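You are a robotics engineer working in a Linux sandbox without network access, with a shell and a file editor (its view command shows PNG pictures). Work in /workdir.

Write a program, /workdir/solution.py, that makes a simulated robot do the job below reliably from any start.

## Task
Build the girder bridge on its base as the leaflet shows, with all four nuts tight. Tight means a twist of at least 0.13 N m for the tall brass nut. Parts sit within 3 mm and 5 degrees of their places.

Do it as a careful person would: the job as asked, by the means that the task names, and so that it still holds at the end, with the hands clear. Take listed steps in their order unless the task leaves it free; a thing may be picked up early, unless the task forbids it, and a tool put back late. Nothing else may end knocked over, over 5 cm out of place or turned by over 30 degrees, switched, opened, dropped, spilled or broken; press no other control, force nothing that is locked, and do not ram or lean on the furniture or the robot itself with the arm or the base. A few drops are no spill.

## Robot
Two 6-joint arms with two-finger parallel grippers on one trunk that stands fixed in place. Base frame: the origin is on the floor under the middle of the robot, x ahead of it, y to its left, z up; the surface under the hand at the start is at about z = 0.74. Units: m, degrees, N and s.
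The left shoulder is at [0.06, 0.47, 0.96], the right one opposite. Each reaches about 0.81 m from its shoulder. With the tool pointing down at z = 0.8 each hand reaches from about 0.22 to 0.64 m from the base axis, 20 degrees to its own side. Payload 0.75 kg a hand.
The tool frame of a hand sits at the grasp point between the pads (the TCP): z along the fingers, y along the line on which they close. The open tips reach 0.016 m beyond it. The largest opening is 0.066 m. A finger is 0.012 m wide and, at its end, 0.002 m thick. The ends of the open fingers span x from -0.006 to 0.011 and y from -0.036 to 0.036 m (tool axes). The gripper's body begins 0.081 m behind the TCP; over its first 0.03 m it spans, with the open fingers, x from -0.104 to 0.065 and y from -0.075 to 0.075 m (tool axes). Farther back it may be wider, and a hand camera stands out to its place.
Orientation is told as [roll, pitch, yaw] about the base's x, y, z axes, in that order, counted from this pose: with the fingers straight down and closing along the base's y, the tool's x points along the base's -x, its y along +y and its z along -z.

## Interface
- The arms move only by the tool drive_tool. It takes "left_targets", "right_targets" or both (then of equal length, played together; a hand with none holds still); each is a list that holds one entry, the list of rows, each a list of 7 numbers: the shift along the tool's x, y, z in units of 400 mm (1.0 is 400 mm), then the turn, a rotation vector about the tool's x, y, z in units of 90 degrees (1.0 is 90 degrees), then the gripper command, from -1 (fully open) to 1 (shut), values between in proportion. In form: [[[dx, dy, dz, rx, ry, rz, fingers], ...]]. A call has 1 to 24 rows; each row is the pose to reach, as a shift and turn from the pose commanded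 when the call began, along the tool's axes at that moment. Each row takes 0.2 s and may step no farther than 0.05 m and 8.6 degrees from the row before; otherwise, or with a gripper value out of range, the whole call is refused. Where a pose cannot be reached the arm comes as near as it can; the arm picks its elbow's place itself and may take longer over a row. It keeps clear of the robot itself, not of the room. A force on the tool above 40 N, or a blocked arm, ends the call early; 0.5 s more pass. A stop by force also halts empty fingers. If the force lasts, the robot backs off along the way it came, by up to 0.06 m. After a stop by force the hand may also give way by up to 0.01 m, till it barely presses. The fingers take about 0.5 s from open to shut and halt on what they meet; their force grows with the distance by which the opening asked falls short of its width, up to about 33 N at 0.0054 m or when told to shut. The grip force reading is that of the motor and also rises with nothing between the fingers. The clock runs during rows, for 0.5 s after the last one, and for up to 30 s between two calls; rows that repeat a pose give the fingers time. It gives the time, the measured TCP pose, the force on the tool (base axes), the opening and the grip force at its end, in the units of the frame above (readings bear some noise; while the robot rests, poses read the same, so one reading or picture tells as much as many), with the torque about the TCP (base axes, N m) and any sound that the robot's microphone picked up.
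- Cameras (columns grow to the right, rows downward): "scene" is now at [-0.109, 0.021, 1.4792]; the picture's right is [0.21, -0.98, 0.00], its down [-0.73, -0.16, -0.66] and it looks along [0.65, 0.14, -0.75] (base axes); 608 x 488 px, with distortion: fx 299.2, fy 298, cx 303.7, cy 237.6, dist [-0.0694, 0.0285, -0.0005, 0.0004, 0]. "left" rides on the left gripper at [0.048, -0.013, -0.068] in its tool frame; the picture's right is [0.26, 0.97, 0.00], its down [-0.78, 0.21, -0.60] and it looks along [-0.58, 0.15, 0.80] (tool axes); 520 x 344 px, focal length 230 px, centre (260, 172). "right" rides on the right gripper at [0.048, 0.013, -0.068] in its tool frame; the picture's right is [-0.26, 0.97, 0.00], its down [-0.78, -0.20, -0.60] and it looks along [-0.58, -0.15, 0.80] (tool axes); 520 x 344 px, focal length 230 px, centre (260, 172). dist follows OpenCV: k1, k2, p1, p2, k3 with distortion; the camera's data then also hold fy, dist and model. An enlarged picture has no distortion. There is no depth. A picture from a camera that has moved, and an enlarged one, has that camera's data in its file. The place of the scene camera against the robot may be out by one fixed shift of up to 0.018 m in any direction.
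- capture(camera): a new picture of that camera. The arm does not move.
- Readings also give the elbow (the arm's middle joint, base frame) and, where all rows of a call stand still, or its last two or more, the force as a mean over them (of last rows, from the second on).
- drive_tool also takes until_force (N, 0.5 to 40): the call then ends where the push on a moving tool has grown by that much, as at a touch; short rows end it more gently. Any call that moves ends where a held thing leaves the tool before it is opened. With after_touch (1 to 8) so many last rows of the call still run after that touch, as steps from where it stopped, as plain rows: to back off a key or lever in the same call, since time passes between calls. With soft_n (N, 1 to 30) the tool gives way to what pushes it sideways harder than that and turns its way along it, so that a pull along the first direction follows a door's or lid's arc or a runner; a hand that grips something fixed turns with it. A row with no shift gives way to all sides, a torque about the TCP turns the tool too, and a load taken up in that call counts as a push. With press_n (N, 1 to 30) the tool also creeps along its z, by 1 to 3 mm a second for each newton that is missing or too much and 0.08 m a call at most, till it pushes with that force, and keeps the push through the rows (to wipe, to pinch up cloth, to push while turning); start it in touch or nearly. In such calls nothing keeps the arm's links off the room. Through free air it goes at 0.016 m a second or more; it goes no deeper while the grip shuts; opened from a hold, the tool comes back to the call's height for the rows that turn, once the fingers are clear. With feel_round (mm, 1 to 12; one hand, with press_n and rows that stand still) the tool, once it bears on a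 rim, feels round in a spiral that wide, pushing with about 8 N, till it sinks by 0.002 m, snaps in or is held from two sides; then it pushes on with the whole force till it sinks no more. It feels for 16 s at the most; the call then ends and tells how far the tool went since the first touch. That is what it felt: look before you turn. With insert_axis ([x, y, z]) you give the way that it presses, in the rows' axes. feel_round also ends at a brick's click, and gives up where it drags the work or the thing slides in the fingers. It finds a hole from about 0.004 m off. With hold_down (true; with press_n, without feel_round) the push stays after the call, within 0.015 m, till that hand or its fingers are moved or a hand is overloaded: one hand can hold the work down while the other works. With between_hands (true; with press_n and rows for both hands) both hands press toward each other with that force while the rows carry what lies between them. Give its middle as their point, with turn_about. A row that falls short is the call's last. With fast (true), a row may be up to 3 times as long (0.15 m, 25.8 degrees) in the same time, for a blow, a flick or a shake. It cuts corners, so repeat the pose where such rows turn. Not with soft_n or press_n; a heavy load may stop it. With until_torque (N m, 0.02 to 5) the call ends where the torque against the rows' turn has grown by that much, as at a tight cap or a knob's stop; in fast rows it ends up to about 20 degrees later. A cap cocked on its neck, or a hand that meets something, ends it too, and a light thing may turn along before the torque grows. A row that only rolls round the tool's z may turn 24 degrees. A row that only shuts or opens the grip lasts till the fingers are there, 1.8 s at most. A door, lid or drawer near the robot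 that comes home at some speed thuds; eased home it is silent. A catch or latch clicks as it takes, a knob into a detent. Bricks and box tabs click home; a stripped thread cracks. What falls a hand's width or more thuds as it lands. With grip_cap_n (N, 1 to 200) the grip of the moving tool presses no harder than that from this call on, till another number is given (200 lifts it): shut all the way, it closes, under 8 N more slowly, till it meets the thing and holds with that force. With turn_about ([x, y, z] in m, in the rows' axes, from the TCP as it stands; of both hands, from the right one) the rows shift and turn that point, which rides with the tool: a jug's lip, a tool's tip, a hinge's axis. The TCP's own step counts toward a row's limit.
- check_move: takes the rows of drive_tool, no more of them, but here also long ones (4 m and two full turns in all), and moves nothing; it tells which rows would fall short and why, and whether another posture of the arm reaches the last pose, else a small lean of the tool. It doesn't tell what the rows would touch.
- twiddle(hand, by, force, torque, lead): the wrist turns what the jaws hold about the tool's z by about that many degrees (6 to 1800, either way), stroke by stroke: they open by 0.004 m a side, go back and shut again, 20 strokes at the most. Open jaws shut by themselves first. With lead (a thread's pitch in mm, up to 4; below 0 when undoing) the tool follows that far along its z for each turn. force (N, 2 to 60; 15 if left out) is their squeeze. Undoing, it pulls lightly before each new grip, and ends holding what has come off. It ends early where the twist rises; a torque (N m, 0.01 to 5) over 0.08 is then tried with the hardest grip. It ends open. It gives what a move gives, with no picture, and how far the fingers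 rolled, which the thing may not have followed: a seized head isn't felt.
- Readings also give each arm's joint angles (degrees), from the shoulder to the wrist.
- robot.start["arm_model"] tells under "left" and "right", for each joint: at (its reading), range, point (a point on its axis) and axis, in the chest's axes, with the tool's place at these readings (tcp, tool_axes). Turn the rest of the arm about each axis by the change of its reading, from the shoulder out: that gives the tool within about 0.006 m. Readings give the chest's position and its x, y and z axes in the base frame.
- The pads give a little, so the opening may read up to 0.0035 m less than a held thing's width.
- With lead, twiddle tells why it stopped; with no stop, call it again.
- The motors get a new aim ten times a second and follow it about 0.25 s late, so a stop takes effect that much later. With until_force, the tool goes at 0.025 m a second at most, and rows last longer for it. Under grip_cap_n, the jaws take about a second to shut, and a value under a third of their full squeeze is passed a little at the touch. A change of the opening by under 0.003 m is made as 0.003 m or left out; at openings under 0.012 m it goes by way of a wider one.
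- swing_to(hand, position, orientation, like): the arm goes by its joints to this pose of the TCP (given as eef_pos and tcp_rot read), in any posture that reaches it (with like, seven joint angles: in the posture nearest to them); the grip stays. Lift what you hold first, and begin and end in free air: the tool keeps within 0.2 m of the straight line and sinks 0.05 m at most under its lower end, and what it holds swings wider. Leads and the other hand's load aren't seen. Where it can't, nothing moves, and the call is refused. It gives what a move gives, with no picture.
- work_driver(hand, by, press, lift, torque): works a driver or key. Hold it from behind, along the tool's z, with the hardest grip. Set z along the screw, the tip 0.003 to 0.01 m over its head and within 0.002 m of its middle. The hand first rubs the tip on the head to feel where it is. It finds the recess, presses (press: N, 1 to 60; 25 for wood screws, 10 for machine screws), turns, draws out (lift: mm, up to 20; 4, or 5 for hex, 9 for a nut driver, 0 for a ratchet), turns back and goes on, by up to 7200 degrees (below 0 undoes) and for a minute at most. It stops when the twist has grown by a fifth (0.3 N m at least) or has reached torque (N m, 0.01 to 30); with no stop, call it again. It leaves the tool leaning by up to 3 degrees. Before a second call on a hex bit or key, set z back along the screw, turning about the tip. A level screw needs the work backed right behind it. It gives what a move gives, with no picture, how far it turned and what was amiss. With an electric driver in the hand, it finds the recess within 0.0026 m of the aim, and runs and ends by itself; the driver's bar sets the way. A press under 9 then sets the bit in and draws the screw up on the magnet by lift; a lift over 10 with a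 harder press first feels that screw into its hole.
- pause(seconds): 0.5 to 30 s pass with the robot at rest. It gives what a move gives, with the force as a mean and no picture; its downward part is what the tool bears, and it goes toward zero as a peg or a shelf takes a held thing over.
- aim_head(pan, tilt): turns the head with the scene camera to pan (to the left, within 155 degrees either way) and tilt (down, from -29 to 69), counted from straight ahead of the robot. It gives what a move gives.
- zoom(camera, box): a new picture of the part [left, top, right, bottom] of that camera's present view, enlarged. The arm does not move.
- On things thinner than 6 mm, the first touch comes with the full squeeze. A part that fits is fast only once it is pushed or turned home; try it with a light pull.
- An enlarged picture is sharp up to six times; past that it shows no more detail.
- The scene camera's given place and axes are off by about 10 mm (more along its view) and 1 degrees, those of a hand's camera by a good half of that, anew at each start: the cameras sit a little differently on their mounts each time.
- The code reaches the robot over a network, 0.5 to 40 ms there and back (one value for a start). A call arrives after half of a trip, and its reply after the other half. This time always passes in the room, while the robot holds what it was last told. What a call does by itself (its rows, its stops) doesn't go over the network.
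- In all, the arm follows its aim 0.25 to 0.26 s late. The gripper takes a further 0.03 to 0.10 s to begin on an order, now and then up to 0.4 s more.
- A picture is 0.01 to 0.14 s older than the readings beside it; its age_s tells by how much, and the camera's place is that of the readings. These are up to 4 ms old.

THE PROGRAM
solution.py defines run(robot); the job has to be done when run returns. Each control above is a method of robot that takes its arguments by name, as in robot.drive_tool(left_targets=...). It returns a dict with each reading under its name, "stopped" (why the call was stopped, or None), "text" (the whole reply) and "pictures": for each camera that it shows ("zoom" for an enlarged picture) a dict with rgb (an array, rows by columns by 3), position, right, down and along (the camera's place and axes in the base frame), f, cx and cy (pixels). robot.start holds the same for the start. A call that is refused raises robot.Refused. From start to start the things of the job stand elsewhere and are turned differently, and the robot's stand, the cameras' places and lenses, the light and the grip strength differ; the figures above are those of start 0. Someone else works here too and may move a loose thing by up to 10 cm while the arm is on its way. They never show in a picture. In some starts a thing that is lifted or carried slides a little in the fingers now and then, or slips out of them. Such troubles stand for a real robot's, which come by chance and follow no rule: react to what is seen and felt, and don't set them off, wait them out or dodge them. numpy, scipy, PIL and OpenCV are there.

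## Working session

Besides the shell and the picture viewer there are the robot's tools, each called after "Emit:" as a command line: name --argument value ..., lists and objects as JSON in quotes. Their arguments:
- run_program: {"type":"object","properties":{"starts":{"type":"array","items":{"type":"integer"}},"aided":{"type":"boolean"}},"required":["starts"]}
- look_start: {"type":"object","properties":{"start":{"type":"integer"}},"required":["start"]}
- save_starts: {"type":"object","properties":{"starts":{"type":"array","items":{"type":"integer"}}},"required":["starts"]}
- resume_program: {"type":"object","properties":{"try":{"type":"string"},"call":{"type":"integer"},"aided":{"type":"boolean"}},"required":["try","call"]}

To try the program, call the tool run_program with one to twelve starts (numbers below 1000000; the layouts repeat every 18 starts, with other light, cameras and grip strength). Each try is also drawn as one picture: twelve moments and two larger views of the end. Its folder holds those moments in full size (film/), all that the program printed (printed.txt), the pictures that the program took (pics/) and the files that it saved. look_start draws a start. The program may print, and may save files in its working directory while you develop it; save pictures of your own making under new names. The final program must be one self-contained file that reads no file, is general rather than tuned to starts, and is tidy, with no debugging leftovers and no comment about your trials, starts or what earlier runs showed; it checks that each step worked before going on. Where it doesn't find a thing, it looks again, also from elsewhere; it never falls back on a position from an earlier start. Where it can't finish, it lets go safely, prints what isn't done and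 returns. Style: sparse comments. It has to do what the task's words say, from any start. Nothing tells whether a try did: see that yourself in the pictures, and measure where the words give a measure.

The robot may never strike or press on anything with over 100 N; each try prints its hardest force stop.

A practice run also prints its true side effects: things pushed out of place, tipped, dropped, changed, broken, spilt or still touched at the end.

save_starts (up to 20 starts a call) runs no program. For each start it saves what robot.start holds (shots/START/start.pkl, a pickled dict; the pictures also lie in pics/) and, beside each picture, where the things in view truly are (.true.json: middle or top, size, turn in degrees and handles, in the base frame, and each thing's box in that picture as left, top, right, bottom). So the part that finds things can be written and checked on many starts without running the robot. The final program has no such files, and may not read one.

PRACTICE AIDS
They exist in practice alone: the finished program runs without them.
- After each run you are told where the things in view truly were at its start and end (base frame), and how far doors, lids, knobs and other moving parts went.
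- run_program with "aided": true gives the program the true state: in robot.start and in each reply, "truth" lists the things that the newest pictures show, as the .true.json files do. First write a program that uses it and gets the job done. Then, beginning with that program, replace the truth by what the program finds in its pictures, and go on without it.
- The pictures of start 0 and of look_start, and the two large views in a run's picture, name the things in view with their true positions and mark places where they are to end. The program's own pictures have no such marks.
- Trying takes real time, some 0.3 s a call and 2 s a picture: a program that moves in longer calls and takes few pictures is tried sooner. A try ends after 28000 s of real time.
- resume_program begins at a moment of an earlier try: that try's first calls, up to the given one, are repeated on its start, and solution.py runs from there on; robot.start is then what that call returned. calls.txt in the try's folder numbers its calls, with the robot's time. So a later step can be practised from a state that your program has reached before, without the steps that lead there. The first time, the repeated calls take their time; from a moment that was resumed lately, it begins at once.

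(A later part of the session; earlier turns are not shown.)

Emit:
run_program --starts '[18,20,21,22,23,24,25,26,28,32,34,35]'

```text
start 18: the program ran to its end; ended at 2465 s after 1832 calls; force stops 0; side effects: none; picture: runs/038_start18/film.png
truly, at the start (base frame, m): bridge base middle [0.528, -0.025, 0.798], turned -90.0 degrees; cream pier middle [0.651, 0.213, 0.758], turned 172.0 degrees; cream pier middle [0.695, 0.276, 0.758], turned -94.0 degrees; cream pier middle [0.559, 0.312, 0.758], turned -140.0 degrees; cream pier middle [0.624, 0.13, 0.758], turned 175.0 degrees; green cross girder middle [0.527, 0.168, 0.75], turned 3.0 degrees; green cross girder middle [0.368, 0.154, 0.75], turned -14.0 degrees; blue bridge deck middle [0.413, -0.025, 0.746], turned -90.0 degrees; red side truss middle [0.352, -0.072, 0.77], turned 83.0 degrees; red side truss middle [0.284, 0.038, 0.77], turned 91.0 degrees; yellow top tie middle [0.3, 0.303, 0.746], turned -102.0 degrees; yellow top tie middle [0.406, 0.326, 0.746], turned -105.0 degrees; yellow top tie middle [0.744, 0.364, 0.746], turned 18.0 degrees; yellow top tie middle [0.351, 0.269, 0.746], turned -88.0 degrees; tall brass nut middle [0.476, -0.239, 0.745], turned 135.0 degrees; tall brass nut middle [0.542, -0.232, 0.745], turned -141.0 degrees
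truly, at the end (base frame, m): bridge base middle [0.415, 0.003, 0.798], turned -96.0 degrees; cream pier middle [0.367, -0.095, 0.774], turned 106.0 degrees; cream pier middle [0.464, 0.1, 0.774], turned -144.0 degrees; cream pier middle [0.388, 0.107, 0.774], turned -158.0 degrees; green cross girder middle [0.405, -0.098, 0.792], turned 174.0 degrees; green cross girder middle [0.425, 0.104, 0.792], turned -6.0 degrees; blue bridge deck middle [0.415, 0.003, 0.799], turned -96.0 degrees; red side truss middle [0.453, -0.002, 0.824], turned 84.0 degrees; red side truss middle [0.377, 0.006, 0.824], turned 84.0 degrees; yellow top tie middle [0.419, 0.036, 0.851], turned -6.0 degrees; yellow top tie middle [0.412, -0.032, 0.851], turned 174.0 degrees; yellow top tie middle [0.405, -0.099, 0.851], turned -6.0 degrees; yellow top tie middle [0.425, 0.103, 0.851], turned -6.0 degrees; tall brass nut middle [0.387, 0.107, 0.852], turned 39.0 degrees; tall brass nut middle [0.542, -0.232, 0.745], turned -141.0 degrees; tall brass nut middle [0.367, -0.095, 0.852], turned 167.0 degrees
Setback: the left arm was stopped: stopped in row 1 (left hand): the held thing left the tool; the commanded pose is now the measured one.
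Setback: the left arm was stopped: stopped in row 1 (left hand): the held thing left the tool; the commanded pose is now the measured one.
Setback: the left arm was stopped: stopped in row 1 (left hand): the held thing left the tool; the commanded pose is now the measured one.
Setback: the left arm was stopped: stopped in row 1 (left hand): the held thing left the tool; the commanded pose is now the measured one.
Setback: the left arm was stopped: stopped in row 1 (left hand): the held thing left the tool; the commanded pose is now the measured one.
Setback: the left arm was stopped: stopped in row 1 (left hand): the held thing left the tool; the commanded pose is now the measured one.
Setback: the left arm was stopped: stopped in row 3 (left hand): the held thing left the tool; the commanded pose is now the measured one.
Setback: the left arm was stopped: stopped in row 1 (left hand): the held thing left the tool; the commanded pose is now the measured one.
Setback: the left arm was stopped: stopped in row 1 (left hand): the held thing left the tool; the commanded pose is now the measured one.
Setback: the left arm was stopped: stopped in row 1 (left hand): the held thing left the tool; the commanded pose is now the measured one.
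Not done: 1 nut(s) not in place; 1 nut(s) not tight; the base not back in its place.

start 20: the program ran to its end; ended at 1333 s after 962 calls; force stops 0; side effects: none; picture: runs/038_start20/film.png
truly, at the start (base frame, m): bridge base middle [0.53, 0.003, 0.798], turned -86.0 degrees; cream pier middle [0.507, 0.34, 0.758], turned 27.0 degrees; cream pier middle [0.712, 0.279, 0.758], turned -150.0 degrees; cream pier middle [0.555, 0.358, 0.758], turned 76.0 degrees; cream pier middle [0.616, 0.174, 0.758], turned -89.0 degrees; green cross girder middle [0.543, 0.25, 0.75], turned 169.0 degrees; green cross girder middle [0.314, 0.324, 0.75], turned 79.0 degrees; blue bridge deck middle [0.413, 0.025, 0.746], turned -90.0 degrees; red side truss middle [0.35, -0.029, 0.77], turned -91.0 degrees; red side truss middle [0.294, -0.033, 0.77], turned 77.0 degrees; yellow top tie middle [0.722, 0.353, 0.746], turned -152.0 degrees; yellow top tie middle [0.392, 0.217, 0.746], turned -120.0 degrees; yellow top tie middle [0.374, 0.376, 0.746], turned 82.0 degrees; yellow top tie middle [0.439, 0.338, 0.746], turned -82.0 degrees; tall brass nut middle [0.613, -0.219, 0.745], turned 134.0 degrees; tall brass nut middle [0.589, -0.176, 0.745], turned -55.0 degrees
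truly, at the end (base frame, m): bridge base middle [0.434, -0.009, 0.798], turned -84.0 degrees; cream pier middle [0.482, -0.106, 0.774], turned 40.0 degrees; cream pier middle [0.406, -0.114, 0.774], turned -176.0 degrees; cream pier middle [0.386, 0.088, 0.774], turned 43.0 degrees; cream pier middle [0.462, 0.096, 0.774], turned -74.0 degrees; green cross girder middle [0.423, 0.092, 0.792], turned -174.0 degrees; green cross girder middle [0.443, -0.11, 0.792], turned 6.0 degrees; blue bridge deck middle [0.433, -0.009, 0.799], turned -84.0 degrees; red side truss middle [0.484, 0.006, 0.794], turned -55.0 degrees; red side truss middle [0.396, -0.012, 0.824], turned 96.0 degrees; yellow top tie middle [0.722, 0.353, 0.746], turned -152.0 degrees; yellow top tie middle [0.392, 0.217, 0.746], turned -120.0 degrees; yellow top tie middle [0.374, 0.376, 0.746], turned 82.0 degrees; yellow top tie middle [0.439, 0.338, 0.746], turned -82.0 degrees; tall brass nut middle [0.589, -0.176, 0.745], turned -55.0 degrees; tall brass nut middle [0.427, -0.248, 0.745], turned -177.0 degrees
Setback: the nut is not where it was.
Setback: the truss has slipped out of the fingers.
Setback: no truss is to be found.
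Setback: no truss is to be found.
Setback: no truss is to be found.
Setback: no truss is to be found.
Setback: no truss is to be found.
Setback: no truss is to be found.
Setback: no truss is to be found.
Setback: no truss is to be found.
Setback: no truss is to be found.
Not done: 1 truss(s) not in place; 4 tie(s) not in place; 4 nut(s) not in place; the base not back in its place.

start 21: the program ran to its end; ended at 2454 s after 1839 calls; force stops 0; side effects: none; picture: runs/038_start21/film.png
truly, at the start (base frame, m): bridge base middle [0.519, -0.295, 0.798], turned -88.0 degrees; cream pier middle [0.312, 0.099, 0.758], turned -18.0 degrees; cream pier middle [0.515, 0.086, 0.758], turned -169.0 degrees; cream pier middle [0.685, 0.135, 0.758], turned 159.0 degrees; cream pier middle [0.536, -0.043, 0.758], turned -101.0 degrees; green cross girder middle [0.565, -0.099, 0.75], turned -173.0 degrees; green cross girder middle [0.604, 0.057, 0.75], turned -3.0 degrees; blue bridge deck middle [0.413, -0.275, 0.746], turned -90.0 degrees; red side truss middle [0.356, -0.275, 0.77], turned -87.0 degrees; red side truss middle [0.318, -0.253, 0.77], turned -91.0 degrees; yellow top tie middle [0.307, -0.062, 0.746], turned -89.0 degrees; yellow top tie middle [0.41, -0.094, 0.746], turned -159.0 degrees; yellow top tie middle [0.395, 0.098, 0.746], turned -13.0 degrees; yellow top tie middle [0.433, -0.002, 0.746], turned -83.0 degrees; tall brass nut middle [0.6, -0.535, 0.745], turned -149.0 degrees; tall brass nut middle [0.633, -0.364, 0.745], turned 18.0 degrees
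truly, at the end (base frame, m): bridge base middle [0.506, -0.294, 0.798], turned -87.0 degrees; cream pier middle [0.464, -0.195, 0.774], turned -56.0 degrees; cream pier middle [0.549, -0.394, 0.774], turned -107.0 degrees; cream pier middle [0.473, -0.397, 0.774], turned -97.0 degrees; green cross girder middle [0.511, -0.396, 0.792], turned 3.0 degrees; green cross girder middle [0.502, -0.193, 0.792], turned -178.0 degrees; blue bridge deck middle [0.506, -0.294, 0.799], turned -87.0 degrees; red side truss middle [0.545, -0.293, 0.824], turned -87.0 degrees; red side truss middle [0.469, -0.296, 0.824], turned -87.0 degrees; yellow top tie middle [0.508, -0.328, 0.851], turned -177.0 degrees; yellow top tie middle [0.511, -0.396, 0.851], turned -177.0 degrees; yellow top tie middle [0.502, -0.193, 0.851], turned -177.0 degrees; yellow top tie middle [0.505, -0.261, 0.851], turned -177.0 degrees; tall brass nut middle [0.54, -0.191, 0.852], turned 0.0 degrees; tall brass nut middle [0.464, -0.195, 0.852], turned 179.0 degrees; tall brass nut middle [0.549, -0.394, 0.852], turned -122.0 degrees
The bridge is built and its four nuts are tight.

start 22: the program ran to its end; ended at 2677 s after 1935 calls; force stops 0; side effects: none; picture: runs/038_start22/film.png
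truly, at the start (base frame, m): bridge base middle [0.526, -0.085, 0.798], turned -88.0 degrees; cream pier middle [0.443, 0.324, 0.758], turned 146.0 degrees; cream pier middle [0.635, 0.165, 0.758], turned 15.0 degrees; cream pier middle [0.596, 0.115, 0.758], turned -149.0 degrees; cream pier middle [0.595, 0.232, 0.758], turned 56.0 degrees; green cross girder middle [0.314, 0.052, 0.75], turned 165.0 degrees; green cross girder middle [0.356, 0.122, 0.75], turned 10.0 degrees; blue bridge deck middle [0.413, -0.048, 0.746], turned -90.0 degrees; red side truss middle [0.342, -0.123, 0.77], turned -86.0 degrees; red side truss middle [0.281, -0.199, 0.77], turned -92.0 degrees; yellow top tie middle [0.31, 0.28, 0.746], turned 25.0 degrees; yellow top tie middle [0.52, 0.163, 0.746], turned 71.0 degrees; yellow top tie middle [0.406, 0.212, 0.746], turned -84.0 degrees; yellow top tie middle [0.457, 0.214, 0.746], turned -104.0 degrees; tall brass nut middle [0.63, -0.168, 0.745], turned -59.0 degrees; tall brass nut middle [0.632, -0.114, 0.745], turned -174.0 degrees
truly, at the end (base frame, m): bridge base middle [0.503, -0.09, 0.798], turned -86.0 degrees; cream pier middle [0.535, 0.014, 0.774], turned -43.0 degrees; cream pier middle [0.472, -0.194, 0.774], turned -169.0 degrees; cream pier middle [0.459, 0.009, 0.774], turned 22.0 degrees; green cross girder middle [0.51, -0.191, 0.792], turned -176.0 degrees; green cross girder middle [0.496, 0.012, 0.792], turned -176.0 degrees; blue bridge deck middle [0.503, -0.089, 0.799], turned -86.0 degrees; red side truss middle [0.541, -0.088, 0.824], turned -86.0 degrees; red side truss middle [0.465, -0.093, 0.824], turned -86.0 degrees; yellow top tie middle [0.501, -0.056, 0.851], turned -176.0 degrees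; yellow top tie middle [0.51, -0.191, 0.851], turned 4.0 degrees; yellow top tie middle [0.497, 0.011, 0.851], turned 4.0 degrees; yellow top tie middle [0.506, -0.123, 0.851], turned -176.0 degrees; tall brass nut middle [0.459, 0.009, 0.852], turned -120.0 degrees; tall brass nut middle [0.548, -0.189, 0.852], turned -2.0 degrees; tall brass nut middle [0.535, 0.014, 0.852], turned 54.0 degrees
The bridge is built and its four nuts are tight.

start 23: the program ran to its end; ended at 2858 s after 2076 calls; force stops 0; side effects: none; picture: runs/038_start23/film.png
truly, at the start (base frame, m): bridge base middle [0.528, -0.025, 0.798], turned -90.0 degrees; cream pier middle [0.661, 0.278, 0.758], turned 22.0 degrees; cream pier middle [0.653, -0.042, 0.758], turned -174.0 degrees; cream pier middle [0.285, 0.135, 0.758], turned 174.0 degrees; cream pier middle [0.59, 0.27, 0.758], turned 177.0 degrees; green cross girder middle [0.591, 0.15, 0.75], turned 169.0 degrees; green cross girder middle [0.42, 0.143, 0.75], turned -2.0 degrees; blue bridge deck middle [0.414, -0.036, 0.746], turned -85.0 degrees; red side truss middle [0.348, -0.03, 0.77], turned -88.0 degrees; red side truss middle [0.302, -0.034, 0.77], turned -91.0 degrees; yellow top tie middle [0.326, 0.222, 0.746], turned -36.0 degrees; yellow top tie middle [0.314, 0.335, 0.746], turned -54.0 degrees; yellow top tie middle [0.458, 0.25, 0.746], turned -53.0 degrees; yellow top tie middle [0.669, 0.376, 0.746], turned 38.0 degrees; tall brass nut middle [0.56, -0.221, 0.745], turned -174.0 degrees; tall brass nut middle [0.517, -0.193, 0.745], turned -129.0 degrees
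truly, at the end (base frame, m): bridge base middle [0.531, -0.009, 0.798], turned -90.0 degrees; cream pier middle [0.569, 0.093, 0.774], turned -51.0 degrees; cream pier middle [0.493, -0.111, 0.774], turned 153.0 degrees; cream pier middle [0.493, 0.093, 0.774], turned 159.0 degrees; green cross girder middle [0.53, 0.093, 0.792], turned -180.0 degrees; green cross girder middle [0.53, -0.11, 0.792], turned -180.0 degrees; blue bridge deck middle [0.53, -0.009, 0.799], turned -90.0 degrees; red side truss middle [0.569, -0.009, 0.824], turned -90.0 degrees; red side truss middle [0.493, -0.009, 0.824], turned -90.0 degrees; yellow top tie middle [0.53, 0.093, 0.851], turned 0.0 degrees; yellow top tie middle [0.53, -0.043, 0.851], turned -180.0 degrees; yellow top tie middle [0.53, 0.024, 0.851], turned 0.0 degrees; yellow top tie middle [0.531, -0.11, 0.851], turned 0.0 degrees; tall brass nut middle [0.569, -0.11, 0.852], turned -58.0 degrees; tall brass nut middle [0.493, -0.111, 0.852], turned -62.0 degrees; tall brass nut middle [0.568, 0.093, 0.852], turned -6.0 degrees
Setback: the pier is not where it was.
Setback: the girder has slipped out of the fingers.
Setback: the left arm was stopped: stopped in row 1 (left hand): the held thing left the tool; the commanded pose is now the measured one.
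The bridge is built and its four nuts are tight.

start 24: the program ran to its end; ended at 2456 s after 1871 calls; force stops 0; side effects: none; picture: runs/038_start24/film.png
truly, at the start (base frame, m): bridge base middle [0.528, 0.075, 0.798], turned -90.0 degrees; cream pier middle [0.634, 0.145, 0.758], turned -102.0 degrees; cream pier middle [0.501, 0.334, 0.758], turned 171.0 degrees; cream pier middle [0.634, 0.24, 0.758], turned 43.0 degrees; cream pier middle [0.579, 0.259, 0.758], turned 35.0 degrees; green cross girder middle [0.384, 0.251, 0.75], turned -5.0 degrees; green cross girder middle [0.722, 0.425, 0.75], turned 123.0 degrees; blue bridge deck middle [0.42, 0.08, 0.746], turned -89.0 degrees; red side truss middle [0.34, 0.057, 0.77], turned -90.0 degrees; red side truss middle [0.288, 0.084, 0.77], turned -84.0 degrees; yellow top tie middle [0.413, 0.373, 0.746], turned -103.0 degrees; yellow top tie middle [0.32, 0.347, 0.746], turned -114.0 degrees; yellow top tie middle [0.599, 0.345, 0.746], turned -62.0 degrees; yellow top tie middle [0.396, 0.459, 0.746], turned 4.0 degrees; tall brass nut middle [0.585, -0.205, 0.745], turned -128.0 degrees; tall brass nut middle [0.569, -0.122, 0.745], turned -180.0 degrees
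truly, at the end (base frame, m): bridge base middle [0.529, 0.088, 0.798], turned -89.0 degrees; cream pier middle [0.49, 0.189, 0.774], turned 173.0 degrees; cream pier middle [0.493, -0.014, 0.774], turned -27.0 degrees; cream pier middle [0.566, 0.19, 0.774], turned 26.0 degrees; green cross girder middle [0.527, 0.19, 0.792], turned 1.0 degrees; green cross girder middle [0.53, -0.013, 0.792], turned -179.0 degrees; blue bridge deck middle [0.528, 0.089, 0.799], turned -89.0 degrees; red side truss middle [0.567, 0.089, 0.824], turned -89.0 degrees; red side truss middle [0.491, 0.087, 0.824], turned -89.0 degrees; yellow top tie middle [0.528, 0.121, 0.851], turned -179.0 degrees; yellow top tie middle [0.529, 0.054, 0.851], turned -179.0 degrees; yellow top tie middle [0.527, 0.189, 0.851], turned 1.0 degrees; yellow top tie middle [0.53, -0.014, 0.851], turned 1.0 degrees; cross screwdriver middle [0.413, 0.52, 0.755], turned 0.0 degrees; screw stand middle [0.398, 0.645, 0.745], turned -90.0 degrees; coal load middle [0.483, 0.59, 0.755], turned -90.0 degrees
Setback: the pier is not where it was.
The bridge is built and its four nuts are tight.

start 25: the program ran to its end; ended at 2847 s after 2076 calls; force stops 0; side effects: none; picture: runs/038_start25/film.png
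truly, at the start (base frame, m): bridge base middle [0.565, -0.08, 0.798], turned -90.0 degrees; cream pier middle [0.664, -0.044, 0.758], turned 57.0 degrees; cream pier middle [0.355, 0.037, 0.758], turned -165.0 degrees; cream pier middle [0.668, 0.219, 0.758], turned -24.0 degrees; cream pier middle [0.598, 0.269, 0.758], turned 62.0 degrees; green cross girder middle [0.569, 0.123, 0.75], turned -127.0 degrees; green cross girder middle [0.706, 0.313, 0.75], turned -91.0 degrees; blue bridge deck middle [0.453, -0.175, 0.746], turned -92.0 degrees; red side truss middle [0.387, -0.148, 0.77], turned -88.0 degrees; red side truss middle [0.334, -0.117, 0.77], turned -85.0 degrees; yellow top tie middle [0.34, 0.151, 0.746], turned 97.0 degrees; yellow top tie middle [0.472, 0.22, 0.746], turned -77.0 degrees; yellow top tie middle [0.387, 0.259, 0.746], turned 158.0 degrees; yellow top tie middle [0.438, 0.025, 0.746], turned 19.0 degrees; tall brass nut middle [0.654, -0.101, 0.745], turned -144.0 degrees; tall brass nut middle [0.594, -0.25, 0.745], turned 69.0 degrees
truly, at the end (base frame, m): bridge base middle [0.567, -0.067, 0.798], turned -90.0 degrees; cream pier middle [0.529, -0.169, 0.774], turned 177.0 degrees; cream pier middle [0.529, 0.034, 0.774], turned -53.0 degrees; cream pier middle [0.605, 0.034, 0.774], turned -64.0 degrees; green cross girder middle [0.566, 0.035, 0.792], turned -180.0 degrees; green cross girder middle [0.566, -0.168, 0.792], turned 180.0 degrees; blue bridge deck middle [0.566, -0.067, 0.799], turned 90.0 degrees; red side truss middle [0.529, -0.068, 0.824], turned -90.0 degrees; red side truss middle [0.605, -0.068, 0.824], turned -90.0 degrees; yellow top tie middle [0.566, -0.101, 0.851], turned 180.0 degrees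; yellow top tie middle [0.566, 0.034, 0.851], turned 0.0 degrees; yellow top tie middle [0.566, -0.169, 0.851], turned 180.0 degrees; yellow top tie middle [0.566, -0.034, 0.851], turned 0.0 degrees; tall brass nut middle [0.605, 0.034, 0.852], turned -8.0 degrees; tall brass nut middle [0.605, -0.169, 0.852], turned 116.0 degrees; tall brass nut middle [0.529, 0.034, 0.852], turned 175.0 degrees
Setback: the girder has slipped out of the fingers.
The bridge is built and its four nuts are tight.

start 26: the program ran to its end; ended at 2648 s after 1918 calls; force stops 0; side effects: none; picture: runs/038_start26/film.png
truly, at the start (base frame, m): bridge base middle [0.528, -0.025, 0.798], turned -90.0 degrees; cream pier middle [0.656, 0.227, 0.758], turned 11.0 degrees; cream pier middle [0.686, 0.291, 0.758], turned 19.0 degrees; cream pier middle [0.371, 0.26, 0.758], turned 129.0 degrees; cream pier middle [0.615, 0.053, 0.758], turned 88.0 degrees; green cross girder middle [0.568, 0.17, 0.75], turned 142.0 degrees; green cross girder middle [0.391, 0.189, 0.75], turned 8.0 degrees; blue bridge deck middle [0.426, -0.024, 0.746], turned -90.0 degrees; red side truss middle [0.346, 0.009, 0.77], turned -86.0 degrees; red side truss middle [0.282, 0.006, 0.77], turned -92.0 degrees; yellow top tie middle [0.296, 0.258, 0.746], turned -102.0 degrees; yellow top tie middle [0.391, 0.328, 0.746], turned 147.0 degrees; yellow top tie middle [0.617, 0.316, 0.746], turned -134.0 degrees; yellow top tie middle [0.502, 0.28, 0.746], turned 158.0 degrees; tall brass nut middle [0.516, -0.268, 0.745], turned 167.0 degrees; tall brass nut middle [0.578, -0.254, 0.745], turned -109.0 degrees
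truly, at the end (base frame, m): bridge base middle [0.514, -0.01, 0.798], turned -90.0 degrees; cream pier middle [0.553, 0.091, 0.774], turned -50.0 degrees; cream pier middle [0.475, -0.111, 0.774], turned -73.0 degrees; cream pier middle [0.477, 0.092, 0.774], turned 116.0 degrees; cream pier middle [0.552, -0.112, 0.774], turned 127.0 degrees; green cross girder middle [0.514, 0.092, 0.792], turned 180.0 degrees; green cross girder middle [0.513, -0.111, 0.792], turned 0.0 degrees; blue bridge deck middle [0.513, -0.009, 0.799], turned -90.0 degrees; red side truss middle [0.552, -0.01, 0.824], turned -90.0 degrees; red side truss middle [0.476, -0.01, 0.824], turned -90.0 degrees; yellow top tie middle [0.513, -0.044, 0.851], turned 180.0 degrees; yellow top tie middle [0.514, 0.023, 0.851], turned 180.0 degrees; yellow top tie middle [0.513, -0.111, 0.851], turned 0.0 degrees; yellow top tie middle [0.515, 0.092, 0.851], turned 180.0 degrees; tall brass nut middle [0.475, -0.111, 0.852], turned -66.0 degrees; tall brass nut middle [0.551, -0.111, 0.852], turned -8.0 degrees
Setback: the nut is not where it was.
The bridge is built and its four nuts are tight.

start 28: the program ran to its end; ended at 995 s after 785 calls; force stops 0; side effects: none; picture: runs/038_start28/film.png
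truly, at the start (base frame, m): bridge base middle [0.564, 0.068, 0.798], turned -90.0 degrees; cream pier middle [0.475, 0.398, 0.758], turned 22.0 degrees; cream pier middle [0.659, 0.269, 0.758], turned -59.0 degrees; cream pier middle [0.606, 0.345, 0.758], turned 18.0 degrees; cream pier middle [0.431, 0.333, 0.758], turned -2.0 degrees; green cross girder middle [0.77, 0.316, 0.75], turned 149.0 degrees; green cross girder middle [0.434, 0.234, 0.75], turned -163.0 degrees; blue bridge deck middle [0.463, 0.025, 0.746], turned -90.0 degrees; red side truss middle [0.388, -0.029, 0.77], turned -91.0 degrees; red side truss middle [0.321, 0.065, 0.77], turned 81.0 degrees; yellow top tie middle [0.356, 0.315, 0.746], turned -90.0 degrees; yellow top tie middle [0.315, 0.303, 0.746], turned -82.0 degrees; yellow top tie middle [0.373, 0.414, 0.746], turned -16.0 degrees; yellow top tie middle [0.534, 0.311, 0.746], turned -77.0 degrees; tall brass nut middle [0.67, 0.132, 0.745], turned -53.0 degrees; tall brass nut middle [0.643, -0.097, 0.745], turned -61.0 degrees
truly, at the end (base frame, m): bridge base middle [0.415, 0.026, 0.798], turned -90.0 degrees; cream pier middle [0.452, 0.128, 0.774], turned -77.0 degrees; cream pier middle [0.378, -0.076, 0.774], turned -52.0 degrees; cream pier middle [0.376, 0.127, 0.774], turned -8.0 degrees; green cross girder middle [0.415, -0.076, 0.792], turned -180.0 degrees; green cross girder middle [0.413, 0.127, 0.792], turned -180.0 degrees; blue bridge deck middle [0.414, 0.025, 0.799], turned -90.0 degrees; red side truss middle [0.377, 0.025, 0.824], turned -90.0 degrees; red side truss middle [0.452, 0.026, 0.824], turned -90.0 degrees; yellow top tie middle [0.414, 0.06, 0.851], turned 0.0 degrees; yellow top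 tie middle [0.315, 0.303, 0.746], turned -82.0 degrees; yellow top tie middle [0.415, -0.009, 0.851], turned -180.0 degrees; yellow top tie middle [0.414, 0.127, 0.851], turned 0.0 degrees; tall brass nut middle [0.67, 0.132, 0.745], turned -53.0 degrees; tall brass nut middle [0.643, -0.097, 0.745], turned -61.0 degrees; tall brass nut middle [0.585, -0.22, 0.745], turned 164.0 degrees
Setback: the tie is not where it was.
Setback: the tie is not where it was.
Setback: there is no way to move a tie on.
Setback: there is no way to move a tie on.
Setback: there is no way to move a tie on.
Setback: there is no way to move a tie on.
Setback: there is no way to move a tie on.
Setback: there is no way to move a tie on.
Setback: there is no way to move a tie on.
Setback: there is no way to move a tie on.
Not done: 1 tie(s) not in place; 4 nut(s) not in place; the base not back in its place.

start 32: the program ran to its end; ended at 2680 s after 1958 calls; force stops 0; side effects: none; picture: runs/038_start32/film.png
truly, at the start (base frame, m): bridge base middle [0.574, 0.043, 0.798], turned -87.0 degrees; cream pier middle [0.631, 0.267, 0.758], turned 139.0 degrees; cream pier middle [0.557, 0.34, 0.758], turned -86.0 degrees; cream pier middle [0.573, 0.445, 0.758], turned -178.0 degrees; cream pier middle [0.744, 0.306, 0.758], turned -160.0 degrees; green cross girder middle [0.505, 0.241, 0.75], turned 17.0 degrees; green cross girder middle [0.349, 0.195, 0.75], turned 170.0 degrees; blue bridge deck middle [0.435, 0.028, 0.746], turned -80.0 degrees; red side truss middle [0.342, 0.013, 0.77], turned -90.0 degrees; red side truss middle [0.303, -0.014, 0.77], turned 93.0 degrees; yellow top tie middle [0.29, 0.302, 0.746], turned -100.0 degrees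; yellow top tie middle [0.495, 0.411, 0.746], turned -175.0 degrees; yellow top tie middle [0.426, 0.315, 0.746], turned -19.0 degrees; yellow top tie middle [0.316, 0.411, 0.746], turned -18.0 degrees; tall brass nut middle [0.577, -0.208, 0.745], turned 133.0 degrees; tall brass nut middle [0.513, -0.259, 0.745], turned 130.0 degrees
truly, at the end (base frame, m): bridge base middle [0.585, 0.034, 0.798], turned -87.0 degrees; cream pier middle [0.618, 0.137, 0.774], turned 84.0 degrees; cream pier middle [0.542, 0.133, 0.774], turned -107.0 degrees; cream pier middle [0.553, -0.07, 0.774], turned 178.0 degrees; green cross girder middle [0.58, 0.136, 0.792], turned 3.0 degrees; green cross girder middle [0.591, -0.067, 0.792], turned 3.0 degrees; blue bridge deck middle [0.585, 0.034, 0.799], turned -87.0 degrees; red side truss middle [0.623, 0.036, 0.824], turned -87.0 degrees; red side truss middle [0.547, 0.032, 0.824], turned 93.0 degrees; yellow top tie middle [0.587, 0.0, 0.851], turned -177.0 degrees; yellow top tie middle [0.583, 0.067, 0.851], turned -177.0 degrees; yellow top tie middle [0.58, 0.135, 0.851], turned 3.0 degrees; yellow top tie middle [0.591, -0.068, 0.851], turned -177.0 degrees; cross screwdriver middle [0.413, 0.47, 0.755], turned 0.0 degrees; screw stand middle [0.398, 0.595, 0.745], turned -90.0 degrees; coal load middle [0.483, 0.54, 0.755], turned -90.0 degrees
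Setback: the pier is not where it was.
The bridge is built and its four nuts are tight.

start 34: the program ran to its end; ended at 2878 s after 2042 calls; force stops 0; side effects: none; picture: runs/038_start34/film.png
truly, at the start (base frame, m): bridge base middle [0.578, 0.025, 0.798], turned -90.0 degrees; cream pier middle [0.546, 0.403, 0.758], turned -104.0 degrees; cream pier middle [0.473, 0.42, 0.758], turned -112.0 degrees; cream pier middle [0.68, 0.337, 0.758], turned 21.0 degrees; cream pier middle [0.339, 0.164, 0.758], turned 21.0 degrees; green cross girder middle [0.602, 0.247, 0.75], turned -42.0 degrees; green cross girder middle [0.764, 0.313, 0.75], turned -126.0 degrees; blue bridge deck middle [0.459, 0.105, 0.746], turned -96.0 degrees; red side truss middle [0.393, 0.017, 0.77], turned -92.0 degrees; red side truss middle [0.344, -0.002, 0.77], turned -85.0 degrees; yellow top tie middle [0.347, 0.248, 0.746], turned 81.0 degrees; yellow top tie middle [0.414, 0.323, 0.746], turned -104.0 degrees; yellow top tie middle [0.502, 0.358, 0.746], turned 4.0 degrees; yellow top tie middle [0.526, 0.236, 0.746], turned -88.0 degrees; tall brass nut middle [0.635, -0.173, 0.745], turned -145.0 degrees; tall brass nut middle [0.689, 0.134, 0.745], turned 158.0 degrees
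truly, at the end (base frame, m): bridge base middle [0.557, 0.037, 0.798], turned -90.0 degrees; cream pier middle [0.52, 0.139, 0.774], turned -142.0 degrees; cream pier middle [0.596, 0.139, 0.774], turned -20.0 degrees; cream pier middle [0.519, -0.064, 0.774], turned 11.0 degrees; green cross girder middle [0.557, 0.139, 0.792], turned 0.0 degrees; green cross girder middle [0.556, -0.064, 0.792], turned 180.0 degrees; blue bridge deck middle [0.556, 0.038, 0.799], turned -90.0 degrees; red side truss middle [0.519, 0.037, 0.824], turned -90.0 degrees; red side truss middle [0.595, 0.037, 0.824], turned -90.0 degrees; yellow top tie middle [0.557, 0.071, 0.851], turned 180.0 degrees; yellow top tie middle [0.557, -0.065, 0.851], turned 0.0 degrees; yellow top tie middle [0.557, 0.139, 0.851], turned 0.0 degrees; yellow top tie middle [0.556, 0.004, 0.851], turned 0.0 degrees; tall brass nut middle [0.519, 0.139, 0.852], turned -66.0 degrees; tall brass nut middle [0.596, 0.139, 0.852], turned -128.0 degrees; tall brass nut middle [0.594, -0.064, 0.852], turned 57.0 degrees
Setback: the pier has slipped out of the fingers.
The bridge is built and its four nuts are tight.

start 35: the program ran to its end; ended at 2550 s after 1885 calls; force stops 0; side effects: none; picture: runs/038_start35/film.png
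truly, at the start (base frame, m): bridge base middle [0.532, -0.069, 0.798], turned -90.0 degrees; cream pier middle [0.625, 0.054, 0.758], turned 25.0 degrees; cream pier middle [0.375, 0.296, 0.758], turned 108.0 degrees; cream pier middle [0.527, 0.315, 0.758], turned -138.0 degrees; cream pier middle [0.629, 0.314, 0.758], turned -42.0 degrees; green cross girder middle [0.547, 0.149, 0.75], turned -15.0 degrees; green cross girder middle [0.408, 0.129, 0.75], turned -26.0 degrees; blue bridge deck middle [0.428, -0.067, 0.746], turned -89.0 degrees; red side truss middle [0.337, -0.053, 0.77], turned -93.0 degrees; red side truss middle [0.289, -0.068, 0.77], turned -96.0 degrees; yellow top tie middle [0.301, 0.119, 0.746], turned -91.0 degrees; yellow top tie middle [0.325, 0.221, 0.746], turned -2.0 degrees; yellow top tie middle [0.541, 0.222, 0.746], turned -166.0 degrees; yellow top tie middle [0.458, 0.273, 0.746], turned 101.0 degrees; tall brass nut middle [0.445, -0.223, 0.745], turned 103.0 degrees; tall brass nut middle [0.624, -0.092, 0.745], turned -169.0 degrees
truly, at the end (base frame, m): bridge base middle [0.511, -0.063, 0.798], turned -88.0 degrees; cream pier middle [0.546, 0.04, 0.774], turned 2.0 degrees; cream pier middle [0.477, -0.166, 0.774], turned 61.0 degrees; cream pier middle [0.47, 0.037, 0.774], turned -62.0 degrees; green cross girder middle [0.508, 0.039, 0.792], turned 2.0 degrees; green cross girder middle [0.514, -0.164, 0.792], turned -178.0 degrees; blue bridge deck middle [0.511, -0.062, 0.799], turned -88.0 degrees; red side truss middle [0.549, -0.062, 0.824], turned 92.0 degrees; red side truss middle [0.473, -0.064, 0.824], turned -88.0 degrees; yellow top tie middle [0.515, -0.165, 0.851], turned -178.0 degrees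; yellow top tie middle [0.507, 0.038, 0.851], turned 2.0 degrees; yellow top tie middle [0.51, -0.029, 0.851], turned -178.0 degrees; yellow top tie middle [0.512, -0.097, 0.851], turned -178.0 degrees; tall brass nut middle [0.546, 0.04, 0.852], turned 115.0 degrees; tall brass nut middle [0.47, 0.037, 0.852], turned -124.0 degrees; screw stand middle [0.398, 0.495, 0.745], turned -90.0 degrees
Setback: the deck is not where it was.
The bridge is built and its four nuts are tight.
```

```bash
cd /workdir && ls && wc -l src/*.py && cat build.sh && cat full.py && cat lg.sh seg.sh
```

```text
__pycache__
bridge.py
build.sh
cal.pkl
calx.pkl
dev.py
dev0.py
dev1.py
e1.py
ed.py
full.py
geo.py
geofit.pkl
geofit2.pkl
kin.py
lay.py
lg.sh
mont.py
off.py
pics
quick.py
runs
seg.sh
shots
solution.py
src
src_034
src_038
start0
t1.py
t10.py
t11.py
t12.py
t13.py
t14.py
t15.py
t16.py
t17.py
t18.py
t19.py
t2.py
t20.py
t21.py
t22.py
t23.py
t24.py
t25.py
t26.py
t27.py
t28.py
t29.py
t3.py
t30.py
t31.py
t32.py
t33.py
t34.py
t35.py
t36.py
t37.py
t38.py
t4.py
t5.py
t6.py
t7.py
t8.py
t9.py
v
vis.py
   120 src/a_kin.py
   305 src/b_vision.py
   155 src/c_parts.py
   227 src/d_room.py
   396 src/e_arm.py
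   295 src/f_plan.py
   336 src/g_hands.py
   250 src/h_job.py
  2084 total
#!/bin/bash
cd /workdir && cat src/*.py > bridge.py && python -m py_compile bridge.py
import sys; sys.path.insert(0,'/workdir')
from dev import *
def run(robot):
    try: bridge.run(Proxy(robot))
    except Exception:
        log(traceback.format_exc()); print(traceback.format_exc()[-200:])
    import resource; log('END cpu',time.process_time()-S['t0'],'MB',resource.getrusage(0).ru_maxrss/1e3)
#!/bin/bash
# compact log: counts strokes instead of listing them
python - "$@" <<'P'
import sys,re
n=0
for l in open(f'/workdir/runs/{sys.argv[1]}/log.txt'):
    if re.search(r'over False| align ',l): n+=1; continue
    if re.search(sys.argv[2] if len(sys.argv)>2 else 'MOVE|check|  in |Trouble|!!|sink',l):
        print((f'({n})' if n else ''),re.sub(r' +',' ',re.sub(r'\[(\d+) \d+s (o\d+)\]',r'\1 \2',l.rstrip()))[:150]); n=0
P
#!/bin/bash
# seg.sh RUN FROM TO [regex]
awk -v a=$2 -v b=$3 '{n=substr($1,2)+0; if(n>=a && n<=b) print}' /workdir/runs/$1/log.txt | grep -E "${4:-.}" | grep -v CHECKPOINT | sed -E 's/\[([0-9]+) [0-9]+s (o[0-9]+)\]/\1 \2/; s/ +/ /g; s/\[[-0-9., ]*,[-0-9., ]*\]//' | cut -c1-${W:-140}
```

```bash
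cd /workdir && cat src/h_job.py
```

```text
# ---------------------------------------------------------------- the job

class Job:
    def __init__(self, robot):
        self.robot, self.room = robot, Room()
        self.arms = [Arm(robot, self.room, name) for name in ('left', 'right')]
        self.scene = Scene(robot)
        self.planner, self.hands = Planner(self.room, self.arms), Hands(self.room, self.scene)
        self.home, self.slides, self.pushes, self.audited = None, 0, 0, False

    def missing(self, kind):
        return len(kind.seats) - sum(part.kind is kind for part in self.room.parts)

    def open_seats(self, kind):
        taken = [part.seat for part in self.room.seated() if part.kind is kind]
        return [seat for seat in kind.seats if not any(np.allclose(other[:2, 3], seat[:2, 3], atol=5 * MM) for other in taken)]

    def due(self):
        return next((kind for kind in KIT if self.open_seats(kind)), None)

    def slack_nuts(self):
        return [part for part in self.room.seated() if part.kind is NUT and not part.tight]

    def astray(self):
        """How far the base is from where it stood before it was drawn near."""
        return 0 if self.home is None else np.linalg.norm((self.home - self.room.base.at)[:2, 3])

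    def undone(self):
        """What is still to do, in words."""
        left = [f'{len(self.open_seats(kind))} {kind.name}(s) not in place' for kind in KIT if self.open_seats(kind)]
        left += [f'{len(self.slack_nuts())} nut(s) not tight'] * bool(self.slack_nuts())
        return left + ['the base not back in its place'] * bool(self.astray() > 0.04)

    def use(self, arm):
        for other in self.arms:
            if other is not arm:
                other.park()
        return arm

    def survey(self):
        """Finds the base, the loose parts and the clutter afresh; parts that are out of sight keep their places."""
        room, first = self.room, self.scene.cam is None
        for arm in self.arms:
            arm.park()
        pic = self.scene.panorama()
        cam = room.find_base(pic, pic.told if first else self.scene.cam)
        before = [part for part in room.loose() if not (part.hidden or any(part is arm.held for arm in self.arms) or room.unmoved(pic, cam, part))]
        room.parts, due = [part for part in room.parts if part not in before], self.due()
        for seat in self.open_seats(due) if due and not first else ():
            if self.missing(due):
                room.find_on_pins(pic, cam, due, seat)
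        for kind in (TRUSS, DECK, GIRDER, TIE, PIER, NUT):
            room.find_parts(pic, cam, kind, self.missing(kind), fallen=not first)
        for part in before:
            if self.missing(part.kind) > 0 and all(np.linalg.norm(part.middle() - other.middle()) > 0.015 for other in room.parts):
                room.parts.append(part)
        if first:
            cam = self.scene.cam = room.refine(pic, cam)
        room.map_clutter(pic, cam)
        log('survey', room.base.at[:2, 3] * 1e3, heading(room.base.at) / DEG, 'missing', [self.missing(k) for k in KIT])  #DEV

    def spot_parts(self, arm, pic, fallen=False):
        for kind in KIT:
            for part in self.room.find_parts(pic, pic.cam, kind, self.missing(kind), [(hand_shape(arm.width()), arm.tool(pic.q))], fallen):
                part.hidden = True

    def calibrate(self, arm):
        self.use(arm).set_fingers(OPEN)
        for pic in arm.calibrate():
            self.spot_parts(arm, pic)
        log('calibrated', np.round(arm.error[:6] / DEG, 1).tolist(), arm.error[6:12], arm.error[12:], 'missing', [self.missing(k) for k in KIT])  #DEV

    def visit(self, spot, distances=(0.24, 0.32)):
        """Brings a hand's camera to where it sees a spot; gives that arm, if any can."""
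        offers = [(strain(q), arm, q) for arm in self.arms for q in arm.viewpoints([spot], distances, (10, 30, 50))]
        if offers:
            _, arm, q = min(offers, key=lambda offer: offer[0])
            self.use(arm).travel(q, OPEN)
            arm.drive([arm.aim])
            return arm

    def search(self, kind):
        """Looks over the table from the hands, round the base first, till a part of this kind turns up."""
        around = [(0.1, -0.1), (0.1, 0.1), (0, -0.22), (0, 0.22), (-0.13, -0.1), (-0.13, 0.1), (0.15, 0.35), (-0.12, 0.35), (-0.12, -0.33)]
        for x, y in around:
            arm = self.visit(self.room.base.at[:3, 3] + (x, y, 0))
            if arm:
                self.spot_parts(arm, arm.look(), True)
                if self.room.loose(kind):
                    return
        raise Trouble(f'no {kind.name} is to be found')

    def verify(self, part, seat):
        """Has a close look at a part that seems to be in a seat."""
        arm = self.visit(part.middle(), (0.16, 0.22, 0.3))
        if arm:
            self.hands.check(arm, part, seat)
        part.near = None

    def examine(self, part):
        """Has a close look at which way up a part lies."""
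        arm, part.vague = self.visit(part.middle(), (0.16, 0.22, 0.3)), False
        if arm:
            pic = arm.look(surroundings(part.kind, part.at, 0.025))
            self.room.parts.remove(part)
            if not self.room.find_parts(pic, pic.cam, part.kind, 1, [(hand_shape(arm.width()), arm.tool())], True):
                self.room.parts.append(part)
            self.room.parts[-1].vague = False

    def carry(self, move):
        log(describe(move))  #DEV
        self.use(move.arm)
        self.planner.failed.append(move)
        self.audited = False
        if self.hands.grasp(move):
            self.hands.lift(move.arm, move.part)
            if move.seat is None:
                self.hands.set_down(self.planner.put_away(move.arm) if move.put is move.pick else move)
            elif move.part.kind is NUT:
                self.hands.start_nut(move)
            else:
                self.hands.seat(move)
        self.planner.failed.pop()

    def fetch(self, kind):
        """Brings a part to its seat, or a step nearer; what lies on the base goes first."""
        planner, seats = self.planner, self.open_seats(kind)
        parts = [part for part in self.room.loose() if self.room.support(part.middle()) > TABLE][:1] or self.room.loose(kind)
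        if not parts:
            return self.search(kind)
        move = planner.to_seat(parts, seats) if parts[0].kind is kind else planner.aside(parts[0])
        fallen = [part for part in parts if part.at[2, 2] < 0.9]
        if fallen and not move:
            move = planner.rescue(fallen[0])
        awkward = move.pick.cost + min(move.part.kind.effort[move.grip], 7) if move else np.inf
        slide = awkward > 9 and self.slides < 6 and self.room.support(parts[0].middle()) == TABLE and planner.unblock(parts, seats, awkward - 4)
        if slide:
            self.slide_base(slide)
        elif move:
            self.carry(move)
        else:
            raise Trouble(f'there is no way to move a {parts[0].kind.name} on')

    def slide_base(self, slide):
        """Clears a part out of the base's way or, once that is free, slides the base."""
        log('slide', (slide.goal - self.room.base.at)[:2, 3] * 1e3, slide.move and describe(slide.move), [part.kind.name for part in slide.blockers])  #DEV
        if slide.blockers:
            moves = [self.planner.aside(part, avoid=slide.zone) for part in slide.blockers]
            if not any(moves):
                raise Trouble(f'a {slide.blockers[0].kind.name} is in the way of the base')
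            return self.carry(min(filter(None, moves), key=lambda move: move.cost))
        self.home = self.room.base.at if self.home is None else self.home
        self.slides += 1
        if slide.move:
            self.use(slide.move.arm)
            self.hands.drag(slide.move)
        else:
            self.push(slide.goal)

    def push(self, goal):
        shove = self.planner.shove(goal)
        if shove:
            log('PUSH', shove[0].name, self.room.base.at[:2, 3] * 1e3, shove[2][:2, 3] * 1e3, self.home[:2, 3] * 1e3, heading(inv(self.room.base.at) @ self.home) / DEG)  #DEV
            self.use(shove[0])
            self.hands.push(*shove)

    def run_down(self, nut):
        arm = min(self.arms, key=lambda a: self.planner.reach(a, NUT, nut.at, [TURNING], 0.02, 24)[0].min())
        self.hands.turn_nut(self.use(arm), nut)

    def audit(self):
        """Has a last look at the two ties that no nut holds down."""
        for part in self.room.seated():
            if part.kind is TIE and abs(part.seat[0, 3]) < 0.05:
                self.verify(part, part.seat)
        self.audited = True

    def push_back(self):
        if not self.pushes:
            self.survey()
        self.pushes += 1
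        self.push(self.home)

    def step(self):
        """Does the next thing; False when nothing is left."""
        kind = self.due()
        uncalibrated = [arm for arm in self.arms if not arm.calibrated]
        doubtful = next((part for part in self.room.loose() if part.vague or part.near is not None), None)
        if uncalibrated:
            self.calibrate(uncalibrated[0])
        elif doubtful:
            self.examine(doubtful) if doubtful.vague else self.verify(doubtful, doubtful.near)
        elif self.slack_nuts():
            self.run_down(self.slack_nuts()[0])
        elif kind:
            slide = kind is TRUSS and len(self.open_seats(TRUSS)) == 2 and self.slides < 6 and self.planner.station()
            self.slide_base(slide) if slide else self.fetch(kind)
        elif not self.audited:
            self.audit()
        elif self.astray() > 0.025 and self.pushes < 8:
            self.push_back()
        else:
            return False
        return True

    def empty_hands(self, blindly):
        for arm in self.arms:
            if arm.held:
                self.hands.set_down(self.planner.put_away(self.use(arm)), blindly)

    def recover(self, setbacks):
        for arm in self.arms:
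            self.hands.let_go(arm)
        self.survey()
        self.empty_hands(setbacks > 1)

    def build(self):
        """Works step by step; after a setback it looks at everything afresh and empties its hands."""
        setbacks, unsure, seated = 0, True, 0
        for _ in range(250):
            try:
                if unsure:
                    self.recover(setbacks)
                    unsure = False
                elif not self.step():
                    break
            except Exception as trouble:
                print(f'Setback: {trouble}.')
                log('TROUBLE', trouble, traceback.format_exc().split('  File')[-2].split('\n')[0][-30:] if isinstance(trouble, Trouble) else traceback.format_exc())  #DEV
                setbacks, unsure = setbacks + 1, True
            if len(self.room.seated()) > seated:
                setbacks, seated = 0, len(self.room.seated())
            save(self)  #DEV
            if setbacks > 9:
                break

    def finish(self):
        for action in [lambda arm=arm: self.hands.let_go(arm) for arm in self.arms] + [lambda: self.empty_hands(True)] + [arm.park for arm in self.arms]:
            try:
                action()
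            except Exception as trouble:
                print(f'Setback: {trouble}.')
        left = self.undone()
        print('Not done: ' + '; '.join(left) + '.' if left else 'The bridge is built and its four nuts are tight.')


def run(robot):
    job = Job(robot)
    job.build()
    job.finish()
```

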